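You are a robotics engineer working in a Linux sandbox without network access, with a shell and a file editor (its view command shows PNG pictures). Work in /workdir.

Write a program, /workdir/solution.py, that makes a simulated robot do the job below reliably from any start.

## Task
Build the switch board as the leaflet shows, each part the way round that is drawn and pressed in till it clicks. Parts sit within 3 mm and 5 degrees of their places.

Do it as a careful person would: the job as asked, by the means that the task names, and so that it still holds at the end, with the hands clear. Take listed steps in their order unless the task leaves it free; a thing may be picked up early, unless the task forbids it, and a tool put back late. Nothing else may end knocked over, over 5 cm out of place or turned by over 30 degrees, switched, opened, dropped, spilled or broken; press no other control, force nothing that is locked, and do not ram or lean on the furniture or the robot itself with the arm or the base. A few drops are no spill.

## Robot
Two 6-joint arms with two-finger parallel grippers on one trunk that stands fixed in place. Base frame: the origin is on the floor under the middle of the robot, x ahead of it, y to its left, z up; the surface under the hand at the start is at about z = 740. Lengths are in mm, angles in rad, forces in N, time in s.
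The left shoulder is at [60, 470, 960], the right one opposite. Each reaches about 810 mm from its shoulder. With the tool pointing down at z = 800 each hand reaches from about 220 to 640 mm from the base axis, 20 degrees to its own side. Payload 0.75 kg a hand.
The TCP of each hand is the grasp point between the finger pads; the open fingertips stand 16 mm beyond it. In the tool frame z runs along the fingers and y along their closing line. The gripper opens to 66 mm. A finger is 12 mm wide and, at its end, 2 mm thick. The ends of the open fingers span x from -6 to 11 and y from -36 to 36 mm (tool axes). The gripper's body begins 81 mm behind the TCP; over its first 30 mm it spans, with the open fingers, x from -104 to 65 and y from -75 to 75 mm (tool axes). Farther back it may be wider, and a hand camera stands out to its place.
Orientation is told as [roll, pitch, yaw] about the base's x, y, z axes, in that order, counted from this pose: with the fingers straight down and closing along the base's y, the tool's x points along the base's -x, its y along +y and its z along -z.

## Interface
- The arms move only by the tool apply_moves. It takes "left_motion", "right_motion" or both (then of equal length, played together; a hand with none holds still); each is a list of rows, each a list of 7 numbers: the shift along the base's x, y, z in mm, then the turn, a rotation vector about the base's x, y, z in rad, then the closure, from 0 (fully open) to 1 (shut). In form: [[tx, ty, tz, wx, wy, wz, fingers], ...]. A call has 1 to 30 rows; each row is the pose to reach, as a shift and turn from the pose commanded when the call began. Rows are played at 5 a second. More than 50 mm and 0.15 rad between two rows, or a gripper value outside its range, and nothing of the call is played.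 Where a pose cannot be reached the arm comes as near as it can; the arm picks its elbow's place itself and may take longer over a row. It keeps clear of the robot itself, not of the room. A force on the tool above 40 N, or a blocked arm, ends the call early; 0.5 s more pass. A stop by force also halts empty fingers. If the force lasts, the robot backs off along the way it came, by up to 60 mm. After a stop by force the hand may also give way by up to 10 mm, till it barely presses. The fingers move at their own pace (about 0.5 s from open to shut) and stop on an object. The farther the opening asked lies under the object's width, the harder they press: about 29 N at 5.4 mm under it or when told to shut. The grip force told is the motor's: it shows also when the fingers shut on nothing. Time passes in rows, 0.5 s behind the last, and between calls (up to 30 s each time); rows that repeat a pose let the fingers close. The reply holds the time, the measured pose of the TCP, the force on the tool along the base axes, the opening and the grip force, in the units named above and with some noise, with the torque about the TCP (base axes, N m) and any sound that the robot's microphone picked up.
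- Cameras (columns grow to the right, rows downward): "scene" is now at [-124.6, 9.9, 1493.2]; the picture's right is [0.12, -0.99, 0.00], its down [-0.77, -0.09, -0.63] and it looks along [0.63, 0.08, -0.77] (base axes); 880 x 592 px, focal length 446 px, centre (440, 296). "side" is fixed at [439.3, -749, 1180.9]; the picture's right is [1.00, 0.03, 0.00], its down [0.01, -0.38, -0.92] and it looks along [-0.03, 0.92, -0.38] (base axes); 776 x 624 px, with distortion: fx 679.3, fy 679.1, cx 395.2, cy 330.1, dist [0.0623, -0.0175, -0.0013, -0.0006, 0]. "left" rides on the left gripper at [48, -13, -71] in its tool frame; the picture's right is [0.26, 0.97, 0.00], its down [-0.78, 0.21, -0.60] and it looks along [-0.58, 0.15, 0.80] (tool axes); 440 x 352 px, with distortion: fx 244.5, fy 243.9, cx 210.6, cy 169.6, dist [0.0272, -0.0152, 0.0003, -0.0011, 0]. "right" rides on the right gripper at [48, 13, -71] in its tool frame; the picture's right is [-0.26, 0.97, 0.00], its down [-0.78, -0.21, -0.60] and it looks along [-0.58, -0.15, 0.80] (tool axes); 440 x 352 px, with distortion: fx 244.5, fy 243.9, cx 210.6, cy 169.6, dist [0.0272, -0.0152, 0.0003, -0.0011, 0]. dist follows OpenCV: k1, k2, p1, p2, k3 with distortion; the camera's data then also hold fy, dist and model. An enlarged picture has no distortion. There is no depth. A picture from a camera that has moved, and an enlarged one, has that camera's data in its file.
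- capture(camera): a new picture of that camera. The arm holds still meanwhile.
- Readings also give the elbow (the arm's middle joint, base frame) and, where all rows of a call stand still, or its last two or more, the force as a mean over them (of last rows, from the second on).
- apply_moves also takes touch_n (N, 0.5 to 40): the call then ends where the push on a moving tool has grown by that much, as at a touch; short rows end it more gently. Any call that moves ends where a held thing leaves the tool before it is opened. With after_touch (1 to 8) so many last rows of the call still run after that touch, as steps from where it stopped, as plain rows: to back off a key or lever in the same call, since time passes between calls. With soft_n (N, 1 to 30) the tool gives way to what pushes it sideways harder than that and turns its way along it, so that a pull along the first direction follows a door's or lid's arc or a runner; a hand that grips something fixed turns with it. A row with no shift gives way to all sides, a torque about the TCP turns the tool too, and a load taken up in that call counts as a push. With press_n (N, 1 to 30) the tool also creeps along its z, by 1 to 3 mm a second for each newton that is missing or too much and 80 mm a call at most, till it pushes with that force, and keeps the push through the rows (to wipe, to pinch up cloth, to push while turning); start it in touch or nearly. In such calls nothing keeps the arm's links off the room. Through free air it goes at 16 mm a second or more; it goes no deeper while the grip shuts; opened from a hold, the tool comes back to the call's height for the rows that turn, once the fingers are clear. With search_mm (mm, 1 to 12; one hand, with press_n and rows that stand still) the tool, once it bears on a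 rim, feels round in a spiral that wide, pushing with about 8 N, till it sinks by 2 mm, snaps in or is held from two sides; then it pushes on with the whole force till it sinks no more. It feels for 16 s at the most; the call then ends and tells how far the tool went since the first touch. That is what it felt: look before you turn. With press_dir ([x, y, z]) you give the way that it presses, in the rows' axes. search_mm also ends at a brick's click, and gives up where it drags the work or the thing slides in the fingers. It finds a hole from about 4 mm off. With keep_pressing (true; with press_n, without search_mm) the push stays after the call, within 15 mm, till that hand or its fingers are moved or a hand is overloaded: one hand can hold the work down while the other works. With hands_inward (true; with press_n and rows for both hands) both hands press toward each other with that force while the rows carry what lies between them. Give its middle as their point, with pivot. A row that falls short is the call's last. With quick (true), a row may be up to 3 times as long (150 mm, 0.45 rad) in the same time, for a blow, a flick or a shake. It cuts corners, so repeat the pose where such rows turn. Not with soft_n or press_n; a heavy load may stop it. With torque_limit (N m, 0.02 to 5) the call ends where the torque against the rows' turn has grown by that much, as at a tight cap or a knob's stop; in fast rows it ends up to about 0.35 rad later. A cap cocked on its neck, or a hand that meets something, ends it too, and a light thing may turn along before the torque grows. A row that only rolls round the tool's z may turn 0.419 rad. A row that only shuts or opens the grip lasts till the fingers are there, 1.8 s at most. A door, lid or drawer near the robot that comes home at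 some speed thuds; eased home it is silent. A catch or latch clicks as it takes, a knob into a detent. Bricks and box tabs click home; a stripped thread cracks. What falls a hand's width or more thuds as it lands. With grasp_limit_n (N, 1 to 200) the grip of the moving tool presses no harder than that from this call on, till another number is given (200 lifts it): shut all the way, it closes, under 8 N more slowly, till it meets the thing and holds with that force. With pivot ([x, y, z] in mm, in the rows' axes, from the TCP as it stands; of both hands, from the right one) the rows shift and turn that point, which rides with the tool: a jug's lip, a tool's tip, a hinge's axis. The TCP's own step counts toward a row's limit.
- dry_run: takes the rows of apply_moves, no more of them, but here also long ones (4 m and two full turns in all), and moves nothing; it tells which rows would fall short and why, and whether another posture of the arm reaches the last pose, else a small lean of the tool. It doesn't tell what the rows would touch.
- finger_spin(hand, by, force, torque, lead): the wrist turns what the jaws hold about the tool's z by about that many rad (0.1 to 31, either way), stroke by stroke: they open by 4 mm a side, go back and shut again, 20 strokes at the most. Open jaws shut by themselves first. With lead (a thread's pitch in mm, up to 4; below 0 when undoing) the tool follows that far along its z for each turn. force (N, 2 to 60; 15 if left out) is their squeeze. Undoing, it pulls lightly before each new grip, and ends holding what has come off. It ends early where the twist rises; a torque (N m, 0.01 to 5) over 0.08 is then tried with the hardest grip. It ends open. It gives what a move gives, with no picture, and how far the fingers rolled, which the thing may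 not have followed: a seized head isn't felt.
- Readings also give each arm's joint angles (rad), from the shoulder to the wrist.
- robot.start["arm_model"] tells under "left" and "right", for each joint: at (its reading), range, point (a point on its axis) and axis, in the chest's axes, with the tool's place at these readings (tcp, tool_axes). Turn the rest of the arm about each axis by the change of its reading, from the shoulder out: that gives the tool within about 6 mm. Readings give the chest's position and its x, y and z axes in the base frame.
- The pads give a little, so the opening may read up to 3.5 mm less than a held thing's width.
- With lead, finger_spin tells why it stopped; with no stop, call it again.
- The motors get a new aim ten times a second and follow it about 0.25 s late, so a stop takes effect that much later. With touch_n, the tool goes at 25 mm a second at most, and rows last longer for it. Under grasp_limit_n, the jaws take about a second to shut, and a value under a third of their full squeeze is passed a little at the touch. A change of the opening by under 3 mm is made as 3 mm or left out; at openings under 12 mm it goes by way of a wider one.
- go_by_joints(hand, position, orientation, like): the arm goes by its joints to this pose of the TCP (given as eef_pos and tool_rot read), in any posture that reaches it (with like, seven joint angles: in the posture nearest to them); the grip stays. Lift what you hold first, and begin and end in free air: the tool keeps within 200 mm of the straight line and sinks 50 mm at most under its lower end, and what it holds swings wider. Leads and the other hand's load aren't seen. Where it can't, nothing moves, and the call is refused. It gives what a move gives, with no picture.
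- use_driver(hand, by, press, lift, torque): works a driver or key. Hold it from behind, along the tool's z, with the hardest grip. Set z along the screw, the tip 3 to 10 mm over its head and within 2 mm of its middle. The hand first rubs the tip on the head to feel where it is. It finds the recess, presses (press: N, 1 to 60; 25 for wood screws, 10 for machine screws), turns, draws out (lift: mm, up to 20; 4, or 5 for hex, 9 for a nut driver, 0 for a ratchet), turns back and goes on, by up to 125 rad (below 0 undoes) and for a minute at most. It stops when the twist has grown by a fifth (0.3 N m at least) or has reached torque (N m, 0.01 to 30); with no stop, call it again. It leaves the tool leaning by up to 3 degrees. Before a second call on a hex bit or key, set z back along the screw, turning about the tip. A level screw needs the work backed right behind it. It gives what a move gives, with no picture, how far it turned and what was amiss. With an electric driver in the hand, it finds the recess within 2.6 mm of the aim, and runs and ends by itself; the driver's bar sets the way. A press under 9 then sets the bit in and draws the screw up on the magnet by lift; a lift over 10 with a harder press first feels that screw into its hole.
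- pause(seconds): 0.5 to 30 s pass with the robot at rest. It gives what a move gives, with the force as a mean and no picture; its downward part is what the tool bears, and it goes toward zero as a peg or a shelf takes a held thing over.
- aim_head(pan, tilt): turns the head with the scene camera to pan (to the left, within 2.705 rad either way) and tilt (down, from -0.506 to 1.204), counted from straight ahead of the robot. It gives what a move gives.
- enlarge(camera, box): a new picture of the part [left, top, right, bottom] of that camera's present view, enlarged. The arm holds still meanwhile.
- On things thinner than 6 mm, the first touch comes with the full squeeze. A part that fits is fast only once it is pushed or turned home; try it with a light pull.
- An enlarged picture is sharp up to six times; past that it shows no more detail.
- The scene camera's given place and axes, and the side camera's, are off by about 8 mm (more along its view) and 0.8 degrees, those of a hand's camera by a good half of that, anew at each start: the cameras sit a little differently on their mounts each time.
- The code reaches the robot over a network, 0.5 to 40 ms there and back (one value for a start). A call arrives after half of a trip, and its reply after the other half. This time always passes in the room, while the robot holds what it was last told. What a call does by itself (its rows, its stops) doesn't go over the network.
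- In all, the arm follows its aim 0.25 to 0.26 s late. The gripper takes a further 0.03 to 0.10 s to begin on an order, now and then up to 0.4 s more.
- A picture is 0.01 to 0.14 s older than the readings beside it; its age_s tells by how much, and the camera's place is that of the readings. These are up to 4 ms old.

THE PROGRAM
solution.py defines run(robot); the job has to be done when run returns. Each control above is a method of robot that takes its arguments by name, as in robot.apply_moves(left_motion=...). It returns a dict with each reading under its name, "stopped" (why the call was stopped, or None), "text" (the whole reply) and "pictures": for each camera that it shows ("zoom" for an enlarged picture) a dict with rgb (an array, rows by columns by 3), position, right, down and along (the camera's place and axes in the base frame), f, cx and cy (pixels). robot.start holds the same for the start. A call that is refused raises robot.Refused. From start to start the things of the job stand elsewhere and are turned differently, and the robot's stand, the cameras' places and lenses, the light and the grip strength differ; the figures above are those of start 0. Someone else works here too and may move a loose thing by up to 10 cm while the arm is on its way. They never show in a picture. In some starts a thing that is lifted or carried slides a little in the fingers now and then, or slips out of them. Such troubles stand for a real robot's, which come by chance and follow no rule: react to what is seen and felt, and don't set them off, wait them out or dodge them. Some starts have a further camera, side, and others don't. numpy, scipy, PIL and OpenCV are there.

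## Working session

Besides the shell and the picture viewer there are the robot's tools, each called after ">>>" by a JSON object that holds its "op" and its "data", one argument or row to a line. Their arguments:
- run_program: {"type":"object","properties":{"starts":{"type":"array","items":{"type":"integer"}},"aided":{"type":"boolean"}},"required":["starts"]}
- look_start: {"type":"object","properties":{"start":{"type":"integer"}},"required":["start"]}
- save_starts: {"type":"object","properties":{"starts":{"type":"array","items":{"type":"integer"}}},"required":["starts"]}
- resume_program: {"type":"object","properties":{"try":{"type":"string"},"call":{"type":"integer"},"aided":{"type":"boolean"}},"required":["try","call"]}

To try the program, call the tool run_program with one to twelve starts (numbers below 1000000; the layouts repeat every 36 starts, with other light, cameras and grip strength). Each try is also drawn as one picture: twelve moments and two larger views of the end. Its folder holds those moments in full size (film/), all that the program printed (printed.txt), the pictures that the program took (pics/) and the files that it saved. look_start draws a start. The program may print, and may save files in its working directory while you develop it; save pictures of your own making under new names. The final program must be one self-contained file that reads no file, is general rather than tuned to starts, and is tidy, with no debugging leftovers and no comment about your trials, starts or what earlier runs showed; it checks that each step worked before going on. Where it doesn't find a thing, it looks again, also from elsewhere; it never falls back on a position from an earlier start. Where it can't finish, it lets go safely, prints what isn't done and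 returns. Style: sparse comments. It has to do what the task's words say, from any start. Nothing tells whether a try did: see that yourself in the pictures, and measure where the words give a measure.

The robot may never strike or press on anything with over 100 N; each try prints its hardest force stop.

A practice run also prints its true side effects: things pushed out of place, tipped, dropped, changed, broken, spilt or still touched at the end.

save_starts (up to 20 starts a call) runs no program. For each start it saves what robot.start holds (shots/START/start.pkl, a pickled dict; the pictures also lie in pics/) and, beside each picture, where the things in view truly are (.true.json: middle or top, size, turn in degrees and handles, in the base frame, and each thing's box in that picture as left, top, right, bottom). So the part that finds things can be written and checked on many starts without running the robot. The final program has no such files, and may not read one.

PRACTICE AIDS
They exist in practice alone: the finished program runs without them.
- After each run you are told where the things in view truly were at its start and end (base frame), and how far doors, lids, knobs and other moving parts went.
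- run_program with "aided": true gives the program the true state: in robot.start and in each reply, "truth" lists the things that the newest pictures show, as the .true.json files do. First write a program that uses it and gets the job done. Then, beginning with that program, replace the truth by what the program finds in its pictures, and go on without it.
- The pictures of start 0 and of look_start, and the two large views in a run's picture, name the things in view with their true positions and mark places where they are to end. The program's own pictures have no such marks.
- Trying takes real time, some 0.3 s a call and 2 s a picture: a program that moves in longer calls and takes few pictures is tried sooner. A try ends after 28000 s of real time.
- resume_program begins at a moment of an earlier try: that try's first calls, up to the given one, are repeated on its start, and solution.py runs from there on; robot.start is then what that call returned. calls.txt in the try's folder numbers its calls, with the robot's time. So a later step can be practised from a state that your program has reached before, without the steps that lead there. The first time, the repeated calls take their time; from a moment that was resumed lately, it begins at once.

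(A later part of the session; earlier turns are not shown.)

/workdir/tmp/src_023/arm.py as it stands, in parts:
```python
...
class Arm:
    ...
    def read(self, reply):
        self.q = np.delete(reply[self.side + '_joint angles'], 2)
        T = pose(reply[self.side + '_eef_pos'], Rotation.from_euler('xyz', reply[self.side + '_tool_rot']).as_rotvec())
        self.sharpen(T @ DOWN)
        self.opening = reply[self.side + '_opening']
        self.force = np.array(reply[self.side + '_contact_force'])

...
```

```bash
cd /workdir && cat src/track.py src/survey.py
```

```text
from geom import *


# ---------------------------------------------------------------- shapes

PAINT = {
    'bench': (105, 135, 115), 'white': (240, 245, 233), 'black': (40, 44, 42), 'slate': (68, 72, 72),
    'grey': (168, 178, 176), 'steel': (135, 142, 145), 'knob': (100, 108, 112), 'beige': (235, 222, 168),
    'blue': (48, 80, 160), 'green': (48, 135, 64), 'brass': (160, 135, 50), 'red': (215, 80, 78),
    'orange': (225, 150, 62), 'wood': (122, 80, 54), 'pine': (132, 98, 60), 'mark': (62, 64, 63),
}
PAINTS = list(PAINT)
COLOURS = np.array(list(PAINT.values()), float)
Solid = collections.namedtuple('Solid', 'paint corners rounding', defaults=[0.0])


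def block(paint, length, width, z0, z1, x=0.0, y=0.0, rounding=0.0):
    corners = itertools.product((x - length / 2, x + length / 2), (y - width / 2, y + width / 2), (z0, z1))
    return Solid(paint, np.array(list(corners)), rounding)


def disc(paint, diameter, z0, z1, x=0.0, y=0.0, sides=12, top=None):
    a = np.arange(sides) * 2 * np.pi / sides
    outward = np.c_[np.cos(a), np.sin(a)] / (1 + np.cos(np.pi / sides))
    rings = [np.c_[(x, y) + d * outward, np.full(sides, z)] for d, z in ((diameter, z0), (top or diameter, z1))]
    return Solid(paint, np.vstack(rings))


class Shape:
    """A rigid thing made of painted convex solids."""

    def __init__(self, *solids):
        planes, paints, first, edges = [], [], [], []
        for paint, corners, rounding in solids:
            hull = ConvexHull(corners)
            faces, face_of = np.unique(hull.equations.round(5) + 0.0, axis=0, return_inverse=True)
            first.append(len(planes))
            planes += list(faces)
            paints += [PAINTS.index(paint)] * len(faces)
            for i, k in itertools.product(range(len(face_of)), range(3)):
                sides = face_of[[i, hull.neighbors[i, k]]]
                if sides[0] < sides[1]:
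                    edges.append([*corners[np.delete(hull.simplices[i], k)], *(rounding * faces[sides, :3])])
        self.planes, self.paints, self.first = np.array(planes), np.array(paints), np.array(first)
        self.edges = np.array(edges)
        self.solids = [solid.corners for solid in solids]
        self.corners = np.vstack(self.solids)
        self.low, self.high = self.corners.min(0), self.corners.max(0)
        self.middle, self.radius = (self.low + self.high) / 2, norm(self.high - self.low) / 2

    def tracing(self, *solids):
        """The same shape, to be fitted by the edges of these solids alone."""
        shape = copy.copy(self)
        shape.edges = Shape(*solids).edges
        return shape

    def edge_points(self, eye, pixel, spacing):
        """Points along the crisp edges, their directions, and the shift to where each edge shows if it is rounded."""
        step = pixel * spacing
        counts = np.diff(np.r_[0, np.cumsum(norm(self.edges[:, 1] - self.edges[:, 0])) / step].round()).astype(int)
        which = np.repeat(np.arange(len(counts)), counts)
        share = (np.arange(len(which)) - (np.cumsum(counts) - counts)[which] + 0.5) / counts[which]
        a, b, m, n = self.edges[which].transpose(1, 0, 2)
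        points = a + share[:, None] * (b - a)
        facing_m, facing_n = (((eye - points) * normal).sum(1, keepdims=True) for normal in (m, n))
        bulge = np.where(facing_m * facing_n < 0, m * abs(facing_n) + n * abs(facing_m), m + n)
        crisp = (np.minimum(facing_m, facing_n)[:, 0] < 0) | (norm(m) < 2.5 * pixel)
        return np.array([points, unit(b - a), norm(m)[:, None] * unit(bulge) - m - n])[:, crisp]

    def cast(self, origin, rays):
        """Distance to the first face that each ray meets, and that face."""
        slope = rays @ self.planes[:, :3].T + 1e-12
        t = -(self.planes[:, :3] @ origin + self.planes[:, 3]) / slope
        entering = np.where(slope < 0, t, -1e9)
        enter = np.maximum.reduceat(entering, self.first, axis=1)
        leave = np.minimum.reduceat(np.where(slope > 0, t, 1e9), self.first, axis=1)
        depth = np.where((enter < leave) & (enter > 0), enter, 1e9).min(1)
        return depth, np.abs(entering - depth[:, None]).argmin(1)

    def distance(self, points):
        """Lower bound of the distance from the surface, negative inside."""
        d = points @ self.planes[:, :3].T + self.planes[:, 3]
        return np.maximum.reduceat(d, self.first, axis=1).min(1)


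def cast(things, origin, rays):
    """Depth, paint, face normal and owner of what each ray meets among (shape, pose) pairs."""
    depth = (BENCH_Z - origin[2]) / np.minimum(rays[:, 2], -1e-3)
    depth, paint, owner = depth + 30, np.zeros(len(rays), int), np.full(len(rays), -1)
    normal = np.tile(Z, (len(rays), 1))
    for k, (shape, T) in enumerate(things):
        centre = apply(T, shape.middle) - origin
        near = np.flatnonzero(centre @ centre - np.maximum(rays @ centre, 0) ** 2 < shape.radius ** 2)
        if len(near):
            d, face = shape.cast(apply(inv(T), origin), rays[near] @ T[:3, :3])
            hit = d < depth[near]
            near, face = near[hit], face[hit]
            depth[near], paint[near], owner[near] = d[hit], shape.paints[face], k
            normal[near] = shape.planes[face, :3] @ T[:3, :3].T
    return depth, paint, normal, owner


def shaded(paint, normal):
    return COLOURS[paint] * (0.64 + 0.36 * np.maximum(normal[:, 2:], 0))


# ---------------------------------------------------------------- fitting shapes to pictures

class View:
    """A picture without distortion, and the pose of its camera."""

    def __init__(self, picture, blur=0.7):
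        self.rgb = cv2.GaussianBlur(picture['rgb'].astype(np.float32), (0, 0), blur)
        self.f = picture['f']
        self.centre = np.array([picture['cx'], picture['cy']]) - 0.5
        self.size = np.array(self.rgb.shape[1::-1])
        self.told = np.eye(4)
        axes = np.c_[picture['right'], picture['down'], picture['along']]
        self.told[:3] = np.c_[Rotation.from_matrix(axes).as_matrix(), picture['position']]
        self.T = self.told
        self.hidden = np.zeros(self.rgb.shape[:2], np.uint8)

    def project(self, points):
        p = apply(inv(self.T), points)
        return self.centre + self.f * p[..., :2] / np.maximum(p[..., 2:], 1.0)

    def rays(self, pixels):
        return unit(np.c_[(pixels - self.centre) / self.f, np.ones(len(pixels))]) @ self.T[:3, :3].T

    def sample(self, pixels, image=None):
        grid = pixels.astype(np.float32).reshape(len(pixels), -1, 2)
        image = self.rgb if image is None else image
        out = cv2.remap(image, grid, None, cv2.INTER_LINEAR, borderMode=cv2.BORDER_REPLICATE)
        return out.reshape(pixels.shape[:-1] + image.shape[2:])

    def shows(self, pixels, border=3):
        inside = ((pixels > border) & (pixels < self.size - 1 - border)).all(-1)
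        column, row = np.moveaxis(np.clip(pixels.round().astype(int), 0, self.size - 1), -1, 0)
        return inside & (self.hidden[row, column] == 0)


class Outline:
    """The edges of some things that a view should show, with the change of colour across each."""

    def __init__(self, view, things, others=(), spacing=4.0):
        self.view = view
        origin = view.T[:3, 3]
        parts = []
        for shape, T in things:
            eye = apply(inv(T), origin)
            p, d, shift = shape.edge_points(eye, norm(shape.middle - eye) / view.f, spacing)
            parts.append([apply(T, p), d @ T[:3, :3].T, apply(T, p + shift)])
        sharp, along, points = np.concatenate(parts, axis=1)
        keep = view.shows(view.project(sharp)) & (norm(np.cross(along, unit(sharp - origin))) > 0.3)
        scene = list(things) + list(others)
        keep[keep] = cast(scene, origin, unit(sharp[keep] - origin))[0] > norm(sharp[keep] - origin) - 0.3
        sharp, along, points = sharp[keep], along[keep], points[keep]
        pixels = view.project(sharp)
        across = unit(view.project(sharp + 0.1 * along) - pixels)[:, ::-1] * (1, -1)
        (depth0, paint0, normal0, _), (depth1, paint1, normal1, _) = (
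            cast(scene, origin, view.rays(pixels + side * across)) for side in (-1.5, 1.5))
        step = shaded(paint1, normal1) - shaded(paint0, normal0)
        keep = (paint0 != paint1) | (norm(normal1 - normal0) > 0.6) | (np.abs(depth1 - depth0) > 25)
        self.points, self.across, self.step = points[keep], across[keep], step[keep]
        self.pixels = view.project(self.points)

    def strength(self, slope):
        """How well colour slopes, given per edge point, agree with the expected change."""
        expected = np.einsum('nkc,nc->nk', slope, unit(self.step).astype(np.float32))
        doubt = np.clip(1.2 - norm(self.step) / 90, 0.0, 0.8)[:, None]
        return np.maximum(expected, doubt * norm(slope))

    def best_shifts(self, reach, count):
        """The shifts in the picture, up to reach pixels, at which the edges match best."""
        stride = max(1.0, reach / 14)
        image = cv2.GaussianBlur(self.view.rgb, (0, 0), 0.6 * stride)
        line = np.arange(-np.ceil(reach / stride), np.ceil(reach / stride) + 1) * stride
        shifts = np.stack(np.meshgrid(line, line), -1).reshape(-1, 2)
        at, half = self.pixels[:, None] + shifts, stride * self.across[:, None]
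        s = self.strength(self.view.sample(at + half, image) - self.view.sample(at - half, image))
        score = (s / (s + 30)).mean(0) * (1 - 0.15 * (norm(shifts) / reach) ** 2)
        grid = score.reshape(len(line), -1)
        peaks = np.flatnonzero(grid >= cv2.dilate(grid, np.ones((3, 3))))
        return shifts[peaks[np.argsort(-score[peaks])[:count]]]

    def find(self, reach):
        """Offsets and weights of the three best edges across each point."""
        line = np.arange(-np.ceil(reach) - 2, np.ceil(reach) + 3)
        at = self.pixels[:, None] + line[:, None] * self.across[:, None]
        side = self.across[:, None, ::-1] * (1, -1)
        profile = sum(self.view.sample(at + k * side) for k in (-1, 0, 1)) / 3
        s = self.strength(profile[:, 2:] - profile[:, :-2])
        before, middle, after = s[:, :-2], s[:, 1:-1], s[:, 2:]
        peak = (middle > before) & (middle >= after) & (middle > 4)
        offset = line[2:-2] + 0.5 * (after - before) / np.maximum(2 * middle - before - after, 1e-3) * peak
        weight = peak * middle ** 2 / (middle ** 2 + (9 + 0.12 * norm(self.step)[:, None]) ** 2)
        best = np.argsort(-weight, axis=1)[:, :3]
        return np.take_along_axis(offset, best, 1), np.take_along_axis(weight, best, 1)


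def placed(T, things):
    return [(shape, T @ local) for shape, local in things]


class Fit:
    """Pose of a rigid group of things that best matches the edges in the views.

    sigma says how far (mm, rad) the pose may lie from the prior, along the prior's own axes."""

    def __init__(self, views, things, prior, sigma, others=(), start=None, reaches=(6, 3, 2), spacing=4.0):
        self.T = prior if start is None else start
        self.score, self.count = 0.0, 0
        stiffness = np.diag(1 / np.square(sigma))
        self.cov = np.linalg.inv(stiffness)
        for reach in reaches:
            outlines = [Outline(view, placed(self.T, things), others, spacing) for view in views]
            found = [(o, apply(inv(self.T), o.points), *o.find(reach)) for o in outlines if len(o.points) > 5]
            if not found:
                self.score, self.count = 0.0, 0
                return
            for width in np.geomspace(reach * 0.7, max(0.6, reach * 0.2), 5):
                J, miss, weight = (np.concatenate(x) for x in zip(*(self.terms(*f, width) for f in found)))
                H = (J.T * weight) @ J / width ** 2 + stiffness
                step = np.linalg.solve(H, (J.T * weight) @ miss / width ** 2 - stiffness @ twist(inv(prior) @ self.T))
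                self.T = self.T @ pose(step[:3], step[3:])
            self.score, self.count, self.cov = weight.mean(), len(weight), np.linalg.inv(H)

    def terms(self, outline, local, offsets, weights, width):
        view = outline.view
        C = inv(view.T) @ self.T
        p = apply(C, local)
        pixels = view.centre + view.f * p[:, :2] / p[:, 2:]
        miss = offsets - ((pixels - outline.pixels) * outline.across).sum(1)[:, None]
        weights = weights * np.exp(-0.5 * (miss / width) ** 2)
        slope = np.c_[outline.across, -(outline.across * p[:, :2]).sum(1) / p[:, 2]] * view.f / p[:, 2:] @ C[:3, :3]
        mean = (miss * weights).sum(1) / (weights.sum(1) + 1e-9)
        return np.c_[slope, np.cross(local, slope)], mean, weights.max(1)


def search(view, things, prior, sigma, reach, others=(), count=4):
    """The best fit in one view when the things may show up to reach pixels from where they are expected."""
    outline = Outline(view, placed(prior, things), others, spacing=6)
    starts = [prior]
    if len(outline.points) > 10:
        depth = np.median(apply(inv(view.T), outline.points)[:, 2])
        starts = [pose(view.T[:3, :2] @ shift * depth / view.f) @ prior for shift in outline.best_shifts(reach, count)]
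    reaches = (12, 7, 4, 2) if reach > 20 else (6, 3, 2)
    return max((Fit([view], things, prior, sigma, others, start, reaches) for start in starts), key=lambda f: f.score)


def refined(view, shape, T, pivot, doubts, others):
    """Pose and score of a thing under the least doubt about the pivot's pose that no greater one clearly beats."""
    best, local = None, inv(pivot) @ T
    for sigma, reach in doubts:
        fit = search(view, [(shape, local)], pivot, sigma, reach * view.f / norm((pivot - view.T)[:3, 3]), others, 3)
        if not best or fit.score * min(1, fit.count / (best.count + 1)) > best.score + 0.11:
            best = fit
    return best.T @ local, best.score


def mask(view, things, margin=4):
    """Leaves the part of a view that these things cover out of all fits."""
    u, v = np.meshgrid(np.arange(0, view.size[0], 4) + 1.5, np.arange(0, view.size[1], 4) + 1.5)
    covered = cast(things, view.T[:3, 3], view.rays(np.c_[u.ravel(), v.ravel()]))[3].reshape(u.shape) >= 0
    covered = cv2.resize(covered.astype(np.uint8), None, fx=4, fy=4, interpolation=cv2.INTER_NEAREST)
    view.hidden = cv2.dilate(covered, np.ones((2 * margin + 1,) * 2))[:view.size[1], :view.size[0]]
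from arm import *


# ---------------------------------------------------------------- the bench seen from the head

FAR_LEFT, EXTENT = np.array([900.0, 840.0]), np.array([720.0, 1680.0])
FINE, COARSE = 0.6, 4
GLOSSY = [PAINTS.index(paint) for paint in ('red', 'brass', 'grey', 'steel')]


def grow(image, radius):
    disc_kernel = cv2.getStructuringElement(cv2.MORPH_ELLIPSE, (2 * radius + 1,) * 2)
    return cv2.dilate(np.uint8(image) if image.dtype == bool else image, disc_kernel)


def tone(rgb):
    """Log brightness and two colour axes."""
    level = rgb.mean(-1) + 25
    return np.stack([np.log(level), (rgb[..., 0] - rgb[..., 2]) / level / 1.41,
                     (2 * rgb[..., 1] - rgb[..., 0] - rgb[..., 2]) / level / 2.45], -1)


def likeness(seen, expected, shade=0.3, tint=0.045):
    spread = tint + 0.3 * np.maximum(norm(expected[..., 1:]) - 0.12, 0)
    miss = seen - expected
    return np.exp(-0.5 * ((miss[..., 0] / shade) ** 2 + (norm(miss[..., 1:]) / spread) ** 2) ** 2 / 4)


def stitch(tiles):
    """Joins pictures from one place into that of a camera that looks straight down."""
    eye = np.array(tiles[0]['position'])
    size = (EXTENT[::-1] / FINE).round().astype(int)
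    cy, cx = (FAR_LEFT - eye[:2]) / FINE
    picture = dict(f=(eye[2] - BENCH_Z) / FINE, cx=cx, cy=cy, right=-Y, down=-X, along=-Z, position=eye)
    total = np.zeros((4, size[1], size[0]), np.float32)
    for tile in map(View, tiles):
        corners = np.array([(0, 0), (1, 0), (1, 1), (0, 1)]) * tile.size
        rays = tile.rays(corners)
        there = np.array([cx, cy]) - 0.5 + picture['f'] * rays[:, 1::-1] / rays[:, 2:]
        warp = cv2.getPerspectiveTransform(np.float32(corners), np.float32(there))
        weight = np.outer(*(np.clip(np.minimum(np.arange(n), np.arange(n)[::-1]), 0, 30) for n in tile.size[::-1]))
        for layer, values in zip(total, [*cv2.split(tile.rgb), 1]):
            layer += cv2.warpPerspective(np.float32(values * weight), warp, size)
    total[:3] /= np.maximum(total[3], 1e-3)
    return dict(picture, rgb=np.dstack([np.uint8(layer + 0.5) for layer in total[:3]]))


class Overview(View):
    """The whole bench in one picture."""

    def __init__(self, tiles, correction):
        super().__init__(stitch(tiles), blur=0.3)
        self.T = correction @ self.told
        small = cv2.resize(self.rgb, None, fx=1 / COARSE, fy=1 / COARSE, interpolation=cv2.INTER_AREA)
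        seen = tone(small)
        middle = small[len(small) // 3:, small.shape[1] // 4:-small.shape[1] // 4].reshape(-1, 3)
        middle = middle[middle.any(1)]
        green = tone(middle)[:, 2]
        usual = local = np.median(middle[green >= np.percentile(green, 70)], axis=0)
        for shade in (0.5, 0.3, 0.3, 0.25):
            weight = likeness(seen, tone(np.minimum(local, 255)), shade) ** 2
            level, weight = (cv2.GaussianBlur(x, (0, 0), 20) + 0.002 for x in (small[..., 0] / usual[0] * weight, weight))
            local = usual * (level / weight)[..., None]
        self.bare = likeness(seen, tone(np.minimum(local, 255)), 0.6) > 0.4
        wide = cv2.morphologyEx(np.uint8(self.bare), cv2.MORPH_OPEN, np.ones((9, 9)))
        if not wide.any():
            raise Setback('the bench is not in sight')
        self.bench = cv2.fillConvexPoly(wide, cv2.convexHull(cv2.findNonZero(wide)), 1) > 0
        for _ in range(3):
            weight = (self.bench * likeness(seen, tone(np.minimum(local, 255)), 0.25) ** 2)[..., None]
            blurred = cv2.GaussianBlur(np.dstack([small * weight, weight]), (0, 0), 16)
            local = (blurred[..., :3] + 0.002 * usual) / (blurred[..., 3:] + 0.002)
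        self.bare = self.bench & (likeness(seen, tone(local), 0.6) > 0.4)
        self.light = local / COLOURS[0]
        self.like = np.array([self.resembles(seen, k, COLOURS[k] * self.light, (0.65, 1)) for k in range(len(PAINTS))])
        self.small = small

    @staticmethod
    def resembles(seen, paint, lit, shades=(1,)):
        """Likeness to a paint, which may be in shade or in glare."""
        glare = np.where(np.isin(paint, GLOSSY), 0.8, 0.15)[..., None]
        variants = [lit * shade for shade in shades] + [lit + share * glare * (245 - lit) for share in (0.5, 1)]
        trust = [1] * len(shades) + [0.8, 0.6]
        return np.max([w * likeness(seen, tone(np.float32(np.minimum(v, 250))), tint=0.06) for w, v in zip(trust, variants)], 0)

    def ground(self, pixels, z):
        rays = self.rays(np.atleast_2d(pixels))
        return self.T[:3, 3] + rays * ((z - self.T[2, 3]) / rays[:, 2:])

    def covered(self, things, margin):
        """The coarse pixels that these things cover."""
        cover = np.zeros(self.bare.shape, np.uint8)
        for shape, T in things:
            for solid in shape.solids:
                outline = cv2.convexHull(np.int32(16 * ((self.project(apply(T, solid)) + 0.5) / COARSE - 0.5)))
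                cv2.fillConvexPoly(cover, outline, 1, shift=4)
        return grow(cover, margin) > 0

    def unexplained(self, things):
        """The coarse pixels that do not show these things."""
        v, u = np.nonzero(self.covered(things, 1))
        paint = cast(things, self.T[:3, 3], self.rays((np.c_[u, v] + 0.5) * COARSE - 0.5))[1]
        explained = np.float32(self.covered([(s, T) for s, T in things if s.radius < 60 and T[2, 3] < BATTEN_Z], 1))
        in_shadow = (paint == PAINTS.index('wood')) & (self.small[v, u].mean(1) < 60)
        explained[v, u] += (paint == 0) | (self.like[paint, v, u] > 0.2) | in_shadow
        return cv2.blur(np.minimum(explained, 1), (5, 5)) < 0.6

    def guesses(self, shape, stances, where, count):
        """The poses, among the stances shifted over the marked pixels, whose colours match best."""
        step = max(1, int(shape.radius / 40))
        spots = np.argwhere(where[::step, ::step])[:, ::-1] * step
        cells = (spots // (40 + 40 * step)) @ (1, 100)
        line = np.arange(-1.3 * shape.radius, 1.3 * shape.radius, max(2.4, shape.radius / 14)) / (FINE * COARSE)
        offsets = np.stack(np.meshgrid(line, line), -1).reshape(-1, 2).round().astype(int)
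        best, choice = np.zeros(len(spots)), np.zeros(len(spots), int)

        def standing(stance, spot):
            middle = apply(stance, shape.middle)
            return pose(self.ground((spot + 0.5) * COARSE - 0.5, middle[2])[0] - middle) @ stance

        for cell in np.unique(cells):
            members = np.flatnonzero(cells == cell)
            centre = spots[members].mean(0)
            rays = self.rays((centre + offsets + 0.5) * COARSE - 0.5)
            index = np.clip(offsets[:, None] + spots[members], 0, self.size // COARSE - 1) @ (1, where.shape[1])
            scores = []
            for stance in stances:
                paint = cast([(shape, standing(stance, centre))], self.T[:3, 3], rays)[1]
                used = grow((paint > 0).reshape(len(line), -1), 1).ravel() > 0
                share = np.float32(np.unique(paint[used])[:, None] == paint[used])
                area = share.sum(1)
                match = share @ self.like.take(paint[used, None] * where.size + index[used]) / area[:, None]
                scores.append(np.exp(np.average(np.log(match + 0.1), 0, area / np.sqrt(area + 30))))
            best[members], choice[members] = np.max(scores, 0), np.argmax(scores, 0)
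        while count and len(best) and best.max() > 0.25:
            k, count = best.argmax(), count - 1
            yield standing(stances[choice[k]], spots[k])
            best[norm(spots - spots[k]) * FINE * COARSE < 0.6 * shape.radius] = 0

    def colour_match(self, shape, T, others):
        """How well each paint of a thing shows where it should, from 0 to 1."""
        corners = self.project(apply(T, shape.corners))
        step = max(2, int(shape.radius / 30))
        u, v = np.meshgrid(*(np.arange(int(a), int(b), step) for a, b in zip(corners.min(0), corners.max(0))))
        pixels = np.c_[u.ravel(), v.ravel()]
        pixels = pixels[self.shows(pixels)]
        _, paint, normal, owner = cast([(shape, T)] + others, self.T[:3, 3], self.rays(pixels))
        (u, v), paint, normal = pixels[owner == 0].T, paint[owner == 0], normal[owner == 0]
        lit = shaded(paint, normal) * self.light[v // COARSE, u // COARSE]
        weight = np.bincount(paint)[paint] ** -0.7
        return weight @ self.resembles(tone(self.rgb[v, u]), paint, lit) / (weight.sum() + 1e-9)

    def examine(self, kind, T, sigma, others, start=None):
        """The part as it best fits near a pose, with the quality of that fit."""
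        thing = Thing(kind, T)
        reaches, spacing = ((20, 12, 6, 3, 2), 8) if thing.large else ((8, 4, 2), 3)
        fit = Fit([self], [(thing.shape, np.eye(4))], T, sigma, others, start, reaches, spacing)
        thing.T, thing.quality = fit.T, fit.score * self.colour_match(thing.shape, fit.T, others) * min(1, fit.count / 50)
        if kind in TELLTALES and thing.quality > 0.1:
            thing.quality *= 0.87 + 0.2 * telltale_score(self, kind, fit.T, others)
        if not thing.large and tilt_of(fit.T) < 0.12 and abs(fit.T[2, 3] - BENCH_Z) < 6:
            top = apply(fit.T, thing.shape.high[2] * Z)
            thing.T = flat(*self.ground(self.project(top), BENCH_Z + thing.shape.high[2])[0, :2], BENCH_Z, yaw_of(fit.T))
        return thing

    def identify(self, kinds, T, sigma, others):
        """Examines a rough pose of the first kind, then the look-alikes of what is found there."""
        thing = self.examine(kinds[0], T, sigma, others)
        if thing.quality < 0.4 and not thing.large:
            pivot = pose(apply(T, thing.shape.middle))
            starts = [pivot @ flat(0, 0, 0, a) @ inv(pivot) @ T for a in (-0.6, -0.3, 0.3, 0.6)]
            thing = best_of([thing] + [self.examine(kinds[0], T, sigma, others, start) for start in starts])
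            thing = self.examine(kinds[0], T, sigma, others, thing.T)
        if thing.quality < 0.14:
            return [thing]
        return [self.examine(kind, T @ turn, sigma, others, thing.T @ turn) for kind in kinds for turn in look_alikes(kind)]

    def detect(self, kinds, stances, sigma, where, others, settle):
        """Finds as many parts of each kind as the list names."""
        streams = {kind: self.guesses(SHAPES[kind], stances[kind], where, 30) for kind in dict.fromkeys(kinds)}
        sites, chosen = [], []

        def site_at(point, quality):
            return next((s for s in sites if best_of(s).quality > quality and best_of(s).distance(point) < 4), None)

        for patience, (kind, stream) in itertools.product(range(5), streams.items()):
            lacking = kinds.count(kind) - sum(t.kind == kind and t.quality > 0.3 - 0.03 * patience for t in chosen)
            family = [kind] + [k for k in streams if k != kind and any({k, kind} <= f for f in FAMILIES)]
            fresh = (T for T in stream if not site_at(apply(T, SHAPES[kind].middle), 0.42))
            for T in itertools.islice(fresh, lacking and lacking + 2):
                found = self.identify(family, settle(SHAPES[kind], T), sigma, others)
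                if best_of(found).quality > 0.14:
                    site = site_at(best_of(found).middle, 0)
                    site.extend(found) if site else sites.append(found)
            options = [[best_of([t for t in site if t.kind == k] + [Thing(k, None)]) for site in sites] for k in kinds]
            pairs = linear_sum_assignment([[t.quality ** 2 for t in row] for row in options], maximize=True)
            chosen = [options[i][k] for i, k in zip(*pairs) if options[i][k].quality > 0.14]
        return chosen


def best_of(things):
    return max(things, key=lambda thing: thing.quality)
```

```bash
cd /workdir && cat pl1.py pl2.py pl3.py odd.sh seg.sh; ls runs 2>/dev/null | tail -30; ls
```

```text
from bundle import *
from plan import *
import time
def mkarm(side,w):
    a=Arm.__new__(Arm); a.side=side; a.errors=np.zeros(18); a.errors[6:8]=w.offset; a.parked=False; a.q=np.zeros(6); return a
def describe(t):
    g=t.grip; T=t.goal@g.tool; q,sp=t.arm.solve(T); q0,sp0=t.arm.solve(t.start@g.tool)
    tilt=np.degrees(np.arccos(-g.tool[2,2]))*np.sign(-g.tool[2,0]+1e-9)
    return f"{t.arm.side[0]} {t.cost:.1f} w{g.width:.0f} t{tilt:.0f}{"~" if g.swing else ""} s{sp0:.0f},{sp:.0f}{'' if t.final else ' stage'}"
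def world(s):
    w=pickle.load(open(f'tmp/w{s}.pkl','rb'))
    for t in w.things: t.shape=SHAPES[t.kind]
    return w
if __name__=='__main__':
  for s in map(int,sys.argv[1:]):
    w=world(s); arms=[mkarm(k,w) for k in SIDES]; box=w.things[0]; t0=time.time(); n=0; out=''
    for st in STEPS:
        seat=box.T@st.place; c=[t for t in w.loose if t.kind==st.kind]
        if not c: continue
        th=min(c,key=lambda t:Transfer(arms,Terrain(w,t),t,seat,st,False).cost); d=[]
        for k in range(5):
            t=Transfer(arms,Terrain(w,th),th,seat,st); n+=1; d.append(t); th.T=t.goal
            if t.final or not np.isfinite(t.cost): break
        th.T=seat
        try: a,tool,o=plan_press(arms,Terrain(w,th),st,seat); sp=a.solve(seat@tool)[1]; pr=f' P{np.degrees(np.arccos(-tool[2,2])):.0f} s{sp:.0f}'
        except Setback: sp,pr=-1,' NOPRESS'
        if d[-1].cost>2 or d[0].cost>4 or sp<20: out+=f'\n   {st.kind} {st.place[:2,3].round()}: '+' > '.join(map(describe,d))+pr
        w.fitted.append(th)
    print('==',s,(box.T[:2,3]-w.offset).round(),'carries',n,round(time.time()-t0),out,flush=True)
from pl1 import *
s=int(sys.argv[1]); want=list(map(int,sys.argv[2:]))
w=world(s); arms=[mkarm(k,w) for k in SIDES]; box=w.things[0]
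for i,st in enumerate(STEPS):
    seat=box.T@st.place; th=[t for t in w.loose if t.kind==st.kind][0]
    if i in want:
        opt=grips(st.kind); ter=Terrain(w,th); print('--',s,st.kind,st.place[:2,3]); best={}
        for turn in [0*X]+[0.07*apply(flat(0,0,0,-a),X) for a in np.linspace(0,np.pi,5)]+[a*X for a in (-.26,-.2,-.13,.13,.2,.26)]:
            goals=[raised(pose(seat[:3,3],turn)@pose(-seat[:3,3])@seat@t,st.release) for t in symmetries(st.kind)]
            C=hold_costs(arms,ter,goals,opt); c=C.min(0)
            for j in np.flatnonzero(np.isfinite(c)):
                g=opt[j%len(opt)]; a=arms[j//len(opt)]; key=(a.side[0],round(g.width),bool(g.swing),round(float(norm(turn)),2))
                v=(round(c[j]+22*norm(turn),1).item(),round(np.degrees(np.arccos(-g.tool[2,2]))*np.sign(-g.tool[2,0]+1e-9)),round(float(a.solve(goals[C[:,j].argmin()]@g.tool)[1])))
                best[key]=min(best.get(key,v),v)
        print('; '.join(f'{k[0]} w{k[1]}{"~"*k[2]} lean{k[3]} t{v[1]} s{v[2]} c{v[0]}' for k,v in sorted(best.items(),key=lambda kv:kv[1])[:14]))
    th.T=seat; w.fitted.append(th)
from pl1 import *
import plan
old=plan.blindness
def new(shape,grip):
    return old(shape,grip) if shape.radius<60 else 5*np.exp(-(apply(grip.tool,CAMERA)[2]/30)**2)
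for s in range(0,31,2):
    out=''
    for plan.blindness in (old,new):
        w=world(s); arms=[mkarm(k,w) for k in SIDES]; box=w.things[0]
        for st in STEPS[:-1]:
            c=w.spare(st.kind)
            if c: c[0].T=box.T@st.place; w.fitted.append(c[0])
        st=STEPS[-1]; th=w.spare('cover')[0]; d=[]
        for k in range(4):
            t=Transfer(arms,Terrain(w,th),th,box.T@st.place,st); d.append(t); th.T=t.goal
            if t.final: break
        out+=' | '+' > '.join(map(describe,d))+str(apply(t.grip.tool,TIP)[:2].round())
    print(s,(box.T[:2,3]-w.offset).round(),out)
# sh odd.sh RUN starts... : brief without the plain carries
python3 brief.py "$@" | grep -v '^[0-9]* [a-z ]* [LR] w[0-9~]* t-*[0-9]* s[-0-9,]* \(stage\||z[-0-9.]* P[0-9]* snap[0-9]*\)$' | sed 's/SETBACK //g; s/stopped in row [0-9]* ([a-z]* hand): //g; s/the force on the tool passed its lim[a-z 0-9]*/FORCE /g; s/, /,/g' | cut -c1-${W:-330}
# sh seg.sh RUN START from to
awk "/$3/,/$4/" runs/$1_start$2/printed.txt | grep -v "${5:-sink\|locate\|push [048] \|push 12\|push 2.5}" | cut -c1-130 | sed 's/  */ /g'
020_start22
020_start31
020_start32
020_start33
020_start34
020_start35
021_start38
021_start41
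021_start42
021_start44
021_start46
021_start49
021_start50
021_start60
022_start37
022_start39
022_start40
022_start43
022_start45
022_start47
022_start48
022_start58
023_start66
023_start67
023_start68
023_start70
023_start82
023_start85
023_start86
023_start96
an1.py
an10.py
an11.py
an12.py
an13.py
an14.py
an15.py
an16.py
an17.py
an18.py
an19.py
an2.py
an20.py
an21.py
an22.py
an23.py
an24.py
an25.py
an26.py
an27.py
an28.py
an29.py
an3.py
an30.py
an31.py
an32.py
an33.py
an34.py
an35.py
an4.py
an40.py
an41.py
an42.py
an43.py
an44.py
an45.py
an46.py
an47.py
an48.py
an49.py
an5.py
an50.py
an51.py
an52.py
an53.py
an54.py
an55.py
an56.py
an57.py
an58.py
an6.py
an7.py
an8.py
an9.py
brief.py
build.py
bundle.py
e1.py
ed.py
fake.py
ins.py
lv.py
meas1.py
meas2.py
meas3.py
meas4.py
mem1.py
mk.sh
mkworld.py
odd.sh
pics
pl1.py
pl2.py
pl3.py
prs.py
runs
seg.sh
shots
solution.py
src
start0
sv1.py
sv2.py
sv3.py
sv4.py
tmp
util.py
v1.py
```

```bash
cd /workdir && export OMP_NUM_THREADS=1 OPENBLAS_NUM_THREADS=1; for r in 022 023; do python3 brief.py $r | grep '^==\|^[0-9]* cover' | cut -c1-200; done
```

```text
== 37
1315 cover R w19 t48 s162,24 |z8.7 P15 P15 P15
1429 cover L w15 t0 s57,65 !lies [507.8 143. 809.4 4.1 0.1 -0.] |z7.9 P15 snap21 !not done: [] 0
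== 39
1664 cover R w44 t-30 s117,42 |z9.6 P30 snap24 !not done: [] 0
== 40
2148 cover R w19 t55 s135,96 pop0 |z11.6 snap |z9.8 |z12. (held 0.63 [0.8, -0.0, -3.1, -0.3, 7.5, 0.2]) |z13.7 |z9.3 P30 snap18 !not done: [] 0
== 43
1444 cover R w19 t15 s199,51 |z10.5 P0 snap24 !not done: [] 0
== 45
== 47
1454 cover R w19 t55 s163,37 |z10. (held 0.32 [1.3, 0.1, 1.0, -0.5, 3.2, 0.7]) |z7.5 P15 snap24 !not done: [] 0
== 48
1690 cover R w19 t-30 s145,36 |z9. P30 P40 snap27 !not done: [] 0
== 58
1838 cover R w44 t-40 s75,24 |z11.2 |z9.5 P40 snap24 !not done: [] 0
== 66
== 67
2730 cover R w19 t-48 s88,22 |z12. P30
2784 cover L w15 t-30 s48,43 !lies [607.9 98. 814.5 -1.3 0.2 179.8] (held 0.66 [-0.0, -0.0, 0.1, 3.3, 4.9, 0.1]) |z11.9 |z8.1 P30 snap24 !not done: [] 0
== 68
1690 cover R w19 t-30 s144,34 |z8. P30 snap24 !not done: [] 0
== 70
2051 cover R w44 t-40 s73,19 |z9.6 P40 snap21 !not done: [] 0
== 82
3013 cover R w19 t-48 s94,29 |z9.3 P40 snap24 !not done: [] 0
== 85
2610 cover R w19 t-40 s104,47 |z10.7 P40 snap24 !not done: [] 0
== 86
== 96
1616 cover R w19 t-15 s39,42 stage
1664 cover L w15 t-40 s59,38 |z13.9 P30
1732 cover L w15 t-30 s72,70 !lies [615.2 134. 822.4 0.5 -2. -179.4] |z13.7 pop |z20. |z17.2 (held 0.61 [-0.1, 0.1, 0.5, -0.6, -3.1, -0.2]) |z18.9 pop snap pop snap2.5 |z11.5 |z14.1 (held 0.6 [-0.1, -
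1935 cover L w19 t-30 s212,55 |z17.6 |z18.3 |z18.8 |z15.8 |z15.6 |z14.8 |z11.3 |z21.2 !SETBACK the cover does not go in pop P30 P30 !STOP stopped in row 4 (left hand): the force on the tool passed its
```

```bash
cd /workdir && sh seg.sh 023 67 'STEP cover' 'not done' 'sink\|locate' | head -70; sh seg.sh 023 96 'STEP cover' 'MEND' 'sink\|push' | head -70
```

```text
STEP cover [0. 0.]
CARRY cover right cost 2.20 w 19 tilt -48 tip 0 [78. 68. 0.] spare 88,22 FINAL t 2730.3
 fit cover 0.92 [ 0.4 0.1 -0.4 -0. 0.3 0.1]
 at grip [ 0.4 -0.5 0.4 0.3 0.5 -0.1]
 opening 17.9 of 19
 held 0.69 [-0.8 0.1 0.1 -0.3 0.1 0.3] open 17.9
 board 0.46 243 [ 0.1 -0.2 0.1 0.2 -0. 0.1]
 held 0.65 [-0.8 0.1 0.1 -0.2 0. 0.4] open 17.9
 there (0, 0) [ 1.7 -1.4 12. -0.5 0.6 -0.4] low 12.2 True
 let go 10
 press left tilt 30 spare 37
 fit cover 0.72 [ 2.1 -1.5 9.8 0.1 0.8 -0.4]
CARRY cover left cost 0.96 w 15 tilt -30 tip 0 [45. 98. -1.] spare 48,43 FINAL t 2784.0
 lies [607.9 98. 814.5 -1.3 0.2 179.8]
 fit cover 0.66 [-0.2 -0.1 -0.4 -0.1 0.7 0. ]
 at grip [ 1.1 -0.6 -0. -0.3 -0.5 0.4]
 opening 14.0 of 15.3
 held 0.66 [-0. -0. 0.1 3.3 4.9 0.1] open 14.3
 board 0.49 285 [-0. -0.5 -0.3 -0.4 0.1 0.2]
 push 2.5 [ 1.1 -1.5 5.1]
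 push 4.5 [ 1.1 -1.4 3.4]
 push 0 [ 1. -1.8 3.2]
 held 0.63 [-0.1 0. -0.2 -0.4 -0.1 0.1] open 14.3
 there (0, 0) [ 0.5 -2.1 11.9 0.1 -0.1 -0.2] low 7.7 False
 board 0.53 269 [-0.2 0.1 -0.3 -0. -0. 0.1]
 push 2.5 [2.1 0.4 3.5]
 push 4.5 [0.3 1.6 1.8]
 push 0 [0.1 1.4 1.6]
 held 0.6 [-0.4 0.2 0.4 0.1 -0.1 0.4] open 14.0
 there (0, 0) [-0.1 0.9 8.1 0.2 -0.5 0.7] low 7.9 False
 let go 10.0
 press left tilt 30 spare 37
 fit cover 0.72 [-0.2 -0.2 -1. -0.1 -0.1 0.2]
 push 4 [ 1.4 -0.2 1. 0.2 0.1 0.2] [ 24.2 -15.8 3.1]
 push 8 [ 0.4 0.3 1.1 0.3 0. -0. ] [ 23.6 -16. 5.2]
 push 12 [0.2 0.6 0.8 0.4 0.2 0.1] [-10.6 8. 12.6]
 push 15 [0. 0.8 0.8 0.5 0.4 0.1] [-10.6 8.1 15. ]
 push 18 [-0.1 1. 0.7 0.6 0.6 0.1] [-2. 1.8 17.4]
 push 21 [-0.6 1.1 0.6 0.7 0.8 0.1] [-7.7 4. 20. ]
 heard: snap
 push 24 [-1.2 1.6 -0.2 0.9 0.9 0.1] [-7.9 5.2 20.8]
 
MB 670 cpu 357 t 2882.1
not done: [] 0
STEP cover [0. 0.]
CARRY cover right cost 3.52 w 19 tilt -15 tip 0 [78. 0. -2.] spare 39,42 stage [ 500. -130.] t 1616.8
locate right 0.91 365 11 [-0.2 -0.7 -0.5] [ 0. -0.3 0.1]
 fit cover 0.9 [-0.1 0.3 0. -0. 0.3 -0.1]
 at grip [ 1.1 0.4 1.8 -0.2 -0.2 -0.4]
 opening 17.9 of 19
locate right 0.36 137 11 [ 0.6 -1.4 -1. ] [ 1. -0.1 0.2]
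 held 0.75 [ 0.1 0.2 0.3 -0.1 0.2 0.3] open 17.9
 set down [-1.4 -0.7 -0.3 0.3 -0.1 0.5]
 let go 10
CARRY cover left cost 1.91 w 15 tilt -40 tip 0 [45. 98. -0.] spare 59,38 FINAL t 1664.8
locate left 0.68 327 10 [ 3.7 -1.8 12.4] [0.4 2.9 0.8]
locate left 0.69 331 54 [ 4.3 -2.2 13. ] [0.8 3.3 0.8]
 fit cover 0.69 [ 0. -0.1 0.7 -0.8 0.8 0.1]
 at grip [ 0.7 -0.4 0.7 -0.1 -0.2 0. ]
 opening 14.0 of 15.3
locate left 0.34 236 15 [-5. -3.3 -0.5] [-2.4 1.1 -2.1]
 held 0.66 [ 2.1 -0.3 0.9 0.1 -0. 0.1] open 14.0
 board 0.41 269 [ 1.5 0.3 3.1 0.1 -0.4 0.5]
 held 0.63 [-0.1 0.1 0.2 0. -0. 0.1] open 14.0
 there (0, 0) [ 0.1 1.5 13.9 -0.6 0.5 -0.4] low 13.4 True
 let go 10.0
 press left tilt 30 spare 66
locate left 0.11 206 12 [ 1.5 2.7 -5.7] [1. 1.6 0. ]
locate left 0.27 196 54 [ 8. 3. -8.3] [ 1.3 0.1 -0.5]
 fit cover 0.59 [ 0.3 5.2 17.7 1.2 0.3 0.6]
CARRY cover left cost 0.94 w 15 tilt -30 tip 0 [45. 98. -1.] spare 72,70 FINAL t 1732.1
 lies [ 615.2 134. 822.4 0.5 -2. -179.4]
locate left 0.27 184 13 [-0.7 4.6 -4.9] [ 0.7 -0.6 -1. ]
locate left 0.47 166 53 [-1. 2.7 -6.5] [ 1.8 -1.1 -1. ]
 fit cover 0.64 [-1.9 0.4 2.9 0.6 -0.5 -0.1]
 at grip [-0.7 0.2 -0.5 0.8 1.3 0. ]
 opening 14.0 of 15.3
locate left 0.54 159 13 [-0.9 2.7 -6.8] [ 1.5 -1.3 -1. ]
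locate left 0.54 156 53 [-1.1 2.6 -6.8] [ 1.6 -1.4 -1. ]
 held 0.55 [ 1.4 -0.1 0.1 0.1 0.3 0.3] open 14.0
 board 0.22 223 [ 1.5 -3.3 2.3 -0.1 -0.2 -0.5]
 held 0.48 [ 1. -0.1 0.8 -0.1 0. -0.7] open 14.0
 there (0, 0) [ 0.8 -0.7 13.7 -1.3 -1.3 2.1] low 9.0 False
 heard: pop
 board 0.3 216 [ 1.2 -4.6 2.2 -0.5 -0.3 0.6]
 held 0.65 [ 0.5 -0.2 -1.1 -1.3 -2.3 -1.1] open 14.2
 there (0, 0) [ 0.6 -0.7 20. -1.7 1.4 -0.2] low 8.4 False
 board 0.33 291 [ 1.8 -4.8 3.1 -0.9 -0.3 0.6]
 held 0.55 [-0.3 0. 0.6 -0. -0.3 -0.2] open 14.2
 there (-1.4, 0) [-0.7 -0.7 17.2 -0.7 -0.3 0.1] low 10.1 False
 board 0.23 176 [ 1.2 -3.1 2.2 -0.1 -0.3 -0.2]
 held 0.61 [-0.1 0.1 0.5 -0.6 -3.1 -0.2] open 14.2
 there (1.4, 0) [-1.2 -0.1 18.9 -1.7 1.5 0.9] low 9.5 False
 heard: pop
 heard: snap
 board 0.32 197 [ 1.7 -1.8 3.1 -0. -0.3 0.4]
 heard: pop
 heard: snap
 held 0.58 [-0.2 -0.1 -0.3 -0.1 -0.2 0.5] open 14.0
 there (-2.6, 0) [ 1.3 -0.9 11.5 0.1 -0.8 -1.3] low 10.0 False
 board 0.33 136 [ 2.8 -2.6 4.1 -0.1 -0.4 -0.3]
 held 0.4 [-1.2 -0.2 -0.3 0.2 0.1 0.2] open 14.0
 there (2.6, 0) [-2.8 0.9 14.1 -0.1 -1.7 1.7] low 10.1 False
 board 0.26 192 [ 1.3 -3.3 0.7 0.1 0.1 0.2]
 held 0.6 [-0.1 -0.2 -0.3 0.6 -5.3 1. ] open 14.0
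 there (0, 1.3) [ 1. -1.1 20. 0. 2.7 -0.1] low 9.5 False
 board 0.27 152 [ 2.3 -2.8 0.6 0.2 -0. 0.3]
 held 0.55 [-0.5 -0. 0.3 0.3 -0.3 0.2] open 14.0
 there (0, -1.3) [-1.8 -1.8 18.7 -0.1 -0.3 0.1] low 10.3 False
SETBACK the cover does not go in
locate left 0.0 0 15 [0. 0. 0.] [0. 0. 0.]
locate left 0.0 0 42 [0. 0. 0.] [0. 0. 0.]
 held 0.65 [0.1 0.2 1.1 3. 1. 0.8] open 14.2
 set down [-0.7 -0.6 1.4 -0.6 -0.1 -0.3]
```

```bash
cd /workdir && cat > an60.py <<'E'
import re,glob,sys,collections,numpy as np
rows=[]
for r in sys.argv[1:]:
  for f in sorted(glob.glob(f'runs/{r}_start*/printed.txt')):
    t=open(f).read()
    for seg in re.split(r'(?=^CARRY )',t,flags=re.M)[1:]:
        m=re.match(r'CARRY (.*?) (left|right) cost (\S+) w (\d+) tilt (\S+) tip (\S+) \[.*?\] spare (\S+),(\S+) (FINAL|stage)',seg)
        if not m or m[9]!='FINAL': continue
        seg=re.split(r'^STEP',seg,flags=re.M)[0]
        taps=len(re.findall(r'^  there',seg,flags=re.M))
        if not taps: continue
        k=m[1]; cls='link' if 'link' in k else 'wide' if k in('outlet','regulator') else k if k in('frame','cover','knob','fuse carrier') else 'narrow'
        ok='snap' in seg and 'SETBACK' not in seg
        rows.append((cls,int(m[4]),int(m[5]),float(m[6])!=0,int(m[8]),taps,ok))
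g=collections.defaultdict(list)
for r in rows: g[r[0],r[1] if r[0]!='wide' else 44,r[2],r[3]].append(r)
out=collections.defaultdict(str)
for k in sorted(g):
    v=g[k]; out[k[:2]]+=f' t{k[2]}{"~"*k[3]}: {sum(r[6] for r in v)}/{len(v)} x{np.mean([r[5] for r in v]):.1f};'
for k in out: print(k,out[k])
for lo,hi in ((-99,5),(5,15),(15,25),(25,40),(40,999)):
    for name,c in (('t>=55',lambda r:r[2]>=55),('30..48',lambda r:30<=r[2]<55),('-15..15',lambda r:abs(r[2])<30),('<=-30',lambda r:r[2]<=-30)):
        v=[r for r in rows if r[0] in('wide','narrow') and lo<=r[4]<hi and c(r)]
        if v: print(f'spare {lo}..{hi} {name}: {sum(r[6] for r in v)}/{len(v)} x{np.mean([r[5] for r in v]):.1f}',end=' | ')
    print()
E
python3 an60.py 021 022 023
```

```text
('cover', 15)  t-40: 0/1 x1.0; t-30: 1/2 x5.0; t0: 1/1 x1.0;
('cover', 19)  t-48: 1/2 x1.0; t-40: 1/1 x1.0; t-30: 2/3 x3.3; t15: 1/1 x1.0; t48: 0/1 x1.0; t55: 2/2 x3.5;
('cover', 44)  t-40: 2/2 x1.5; t-30: 1/1 x1.0;
('frame', 11)  t-44: 2/2 x1.0; t-40: 3/3 x1.0; t-30: 5/5 x1.2; t-15: 0/1 x1.0; t0: 3/3 x1.0; t30: 1/1 x2.0; t48: 3/3 x1.3;
('frame', 14)  t-15: 0/1 x1.0; t0: 1/1 x1.0; t15: 1/1 x1.0;
('frame', 18)  t-30: 3/3 x1.0; t40: 1/1 x1.0;
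('fuse carrier', 14)  t-48~: 1/1 x7.0; t-44: 0/1 x8.0; t15: 1/1 x1.0; t30: 3/3 x1.0; t40: 2/3 x1.0; t48: 2/2 x1.0; t55: 3/3 x1.0; t55~: 4/8 x4.0;
('knob', 30)  t15: 3/3 x1.0; t30: 5/5 x1.0; t40: 5/5 x1.2;
('link', 14)  t15: 6/6 x1.0; t30: 3/3 x1.0; t40: 10/10 x1.4; t40~: 1/1 x1.0;
('link', 50)  t-30~: 2/2 x1.5; t-15: 1/1 x1.0; t30: 9/9 x1.2; t40~: 2/2 x1.0;
('link', 51)  t-44: 1/1 x1.0;
('link', 52)  t-44: 2/2 x1.5; t-40: 2/6 x2.0;
('narrow', 22)  t-55~: 1/1 x1.0; t-48: 2/2 x1.0; t-48~: 3/3 x1.0; t15: 19/19 x1.0; t30: 10/10 x1.1; t40: 19/19 x1.2; t48: 21/21 x1.4; t55: 17/18 x1.8; t55~: 5/8 x2.0; t62: 2/2 x1.0; t62~: 1/1 x1.0;
('narrow', 44)  t-48: 1/1 x1.0; t-40: 3/3 x1.0; t-15: 1/1 x1.0; t0: 1/1 x1.0; t15: 18/18 x1.1; t30: 20/20 x1.1; t40: 8/8 x1.1; t48: 7/8 x1.1; t55: 2/3 x3.3; t62: 1/1 x4.0;
('narrow', 50)  t55: 1/1 x1.0;
('wide', 44)  t-48: 1/1 x1.0; t-48~: 1/1 x1.0; t-40: 1/1 x1.0; t15: 11/11 x1.0; t30: 9/9 x1.0; t40: 11/11 x1.1; t48: 8/8 x1.4; t55: 8/9 x2.2; t55~: 1/1 x3.0; t62: 1/1 x1.0;
spare -99..5 t>=55: 11/13 x1.5 | spare -99..5 <=-30: 3/3 x1.0 | 
spare 5..15 t>=55: 7/8 x2.2 | spare 5..15 30..48: 3/3 x1.0 | spare 5..15 <=-30: 3/3 x1.0 | 
spare 15..25 t>=55: 13/15 x2.1 | spare 15..25 30..48: 12/12 x1.2 | spare 15..25 <=-30: 4/4 x1.0 | 
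spare 25..40 t>=55: 8/9 x2.2 | spare 25..40 30..48: 41/41 x1.3 | spare 25..40 -15..15: 2/2 x1.0 | spare 25..40 <=-30: 2/2 x1.0 | 
spare 40..999 30..48: 57/58 x1.1 | spare 40..999 -15..15: 48/48 x1.0 | spare 40..999 <=-30: 1/1 x1.0 | 
```

```bash
cd /workdir && export OMP_NUM_THREADS=1 OPENBLAS_NUM_THREADS=1; python3 brief.py 023 66 | grep neon | cut -c1-420 | head -12; python3 pl2.py 30 13 16 1; for s in 67 86 82 85; do python3 brief.py 023 $s | grep '^[0-9]* neon' | cut -c1-200; done
```

```text
1826 neon L w22 t-15 s100,79 stage
1870 neon R w22~ t55 s56,-20 !SETBACK the place is out of reach with this grip !no way [440. 50.9 740. 0. 0. 91.1] True !SETBACK no grip takes the neon to its place !no way [440. 50.9 740. 0. 0. 91.2] True !SETBACK no grip takes the neon to its place
1996 neon R w22~ t55 s53,-20 (held 0.51 [0.3, -0.1, 0.7, -3.0, 1.3, 0.7]) !SETBACK the place is out of reach with this grip
2060 neon R w22~ t55 s47,-20 (held 0.59 [0.1, -0.1, 0.3, -2.9, 0.0, -0.2]) !SETBACK the place is out of reach with this grip (held 0.62 [0.8, 0.0, 0.6, -4.3, 3.1, 0.0])
2122 neon R w22~ t55 s45,-20 |z15.6 P55
2381 neon R w22~ t-55 s19,-19 !lies [655.8 -0.5 792.8 22.7 0.9 0.5] !SETBACK the fingers did not get round the neon
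2461 neon R w22~ t-55 s18,-17 !lies [656.7 0.2 791.1 21.6 -0.3 0.2] (held 0.67 [1.2, 0.3, 0.2, 2.9, 2.4, 0.7]) !SETBACK the place is out of reach with this grip
2517 neon R w22~ t-55 s-0,-19 !lies [646. -13.3 793.9 0.9 -0.6 -1.]
2534 neon R w22~ t-55 s1,-19 !lies [656.2 -12.8 793.2 4.4 -10.6 -1.] pop !SETBACK the fingers missed the neon !MEND frame P40 !MEND fuse base !SETBACK no hand can press the fuse base !MEND frame P40 !MEND fuse base !SETBACK no hand can press the fuse base !MEND fuse base !SETBACK no hand can press the fuse base !MEND fuse base !SETBACK no hand can press the fuse base !MEND fuse base !SETBACK no hand can press the fus
-- 30 earth link [  0. -45.]
l w52 lean0.0 t-40 s26 c1.6; l w50~ lean0.0 t40 s16 c2.2; l w51 lean0.0 t-40 s31 c2.3; l w52 lean0.07 t-40 s34 c3.1; l w50 lean0.13 t-40 s21 c3.6; l w50~ lean0.07 t-30 s10 c3.6; l w14~ lean0.07 t40 s13 c3.6; l w51 lean0.07 t-40 s38 c4.0; l w50 lean0.07 t40 s11 c4.2; l w50~ lean0.13 t-40 s33 c4.5; l w52 lean0.13 t-40 s40 c4.6; l w50 lean0.2 t-40 s29 c5.3; l w51 lean0.13 t-40 s43 c6.0; l w50~ lean0.2 t-30 s26 c6.1
-- 30 neon [ 45.   -78.75]
l w22~ lean0.07 t-55 s7 c4.4; l w22~ lean0.13 t-55 s13 c4.9; l w50 lean0.07 t55 s6 c6.1; l w22 lean0.2 t-55 s7 c6.6; r w22~ lean0.26 t-55 s8 c8.5; l w22 lean0.26 t-55 s4 c8.8
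-- 30 fuse carrier [ 45.   -56.25]
l w14~ lean0.0 t-55 s13 c1.9; l w14~ lean0.07 t-55 s19 c3.0; l w14 lean0.07 t-55 s6 c3.8; l w14 lean0.13 t-55 s12 c4.2; l w35 lean0.0 t55 s6 c4.4; l w35 lean0.07 t55 s14 c5.0
1739 neon L w22~ t55 s166,-3 !SETBACK stopped in row 5 (left hand): the held thing left the tool; the com
1771 neon L w22 t-135 s148,89 stage !lies [398.8 373.6 766.4 123.5 130.5 1.1]
1819 neon L w22~ t-55 s122,-3 !lies [510.9 376.6 762.2 52.4 -78.5 52.4] |z12.6 P55 snap8
1409 neon L w22 t0 s219,142 stage
1444 neon L w22~ t55 s68,-3 (held 0.47 [-1.3, -0.1, 0.2, 2.9, -1.5, 0.4]) |z18.1 |z14.2 |z13.1 P55 snap12
2338 neon L w22 t-15 s128,52 stage
2380 neon R w22 t55 s90,10 |z17.9 |z16.4 |z17.8 |z16.8 |z19.2 |z18.1 |z12.5 P48 snap12
1879 neon L w22 t0 s125,62 stage
1918 neon R w22 t55 s47,6 |z8.1 P48 snap12
```

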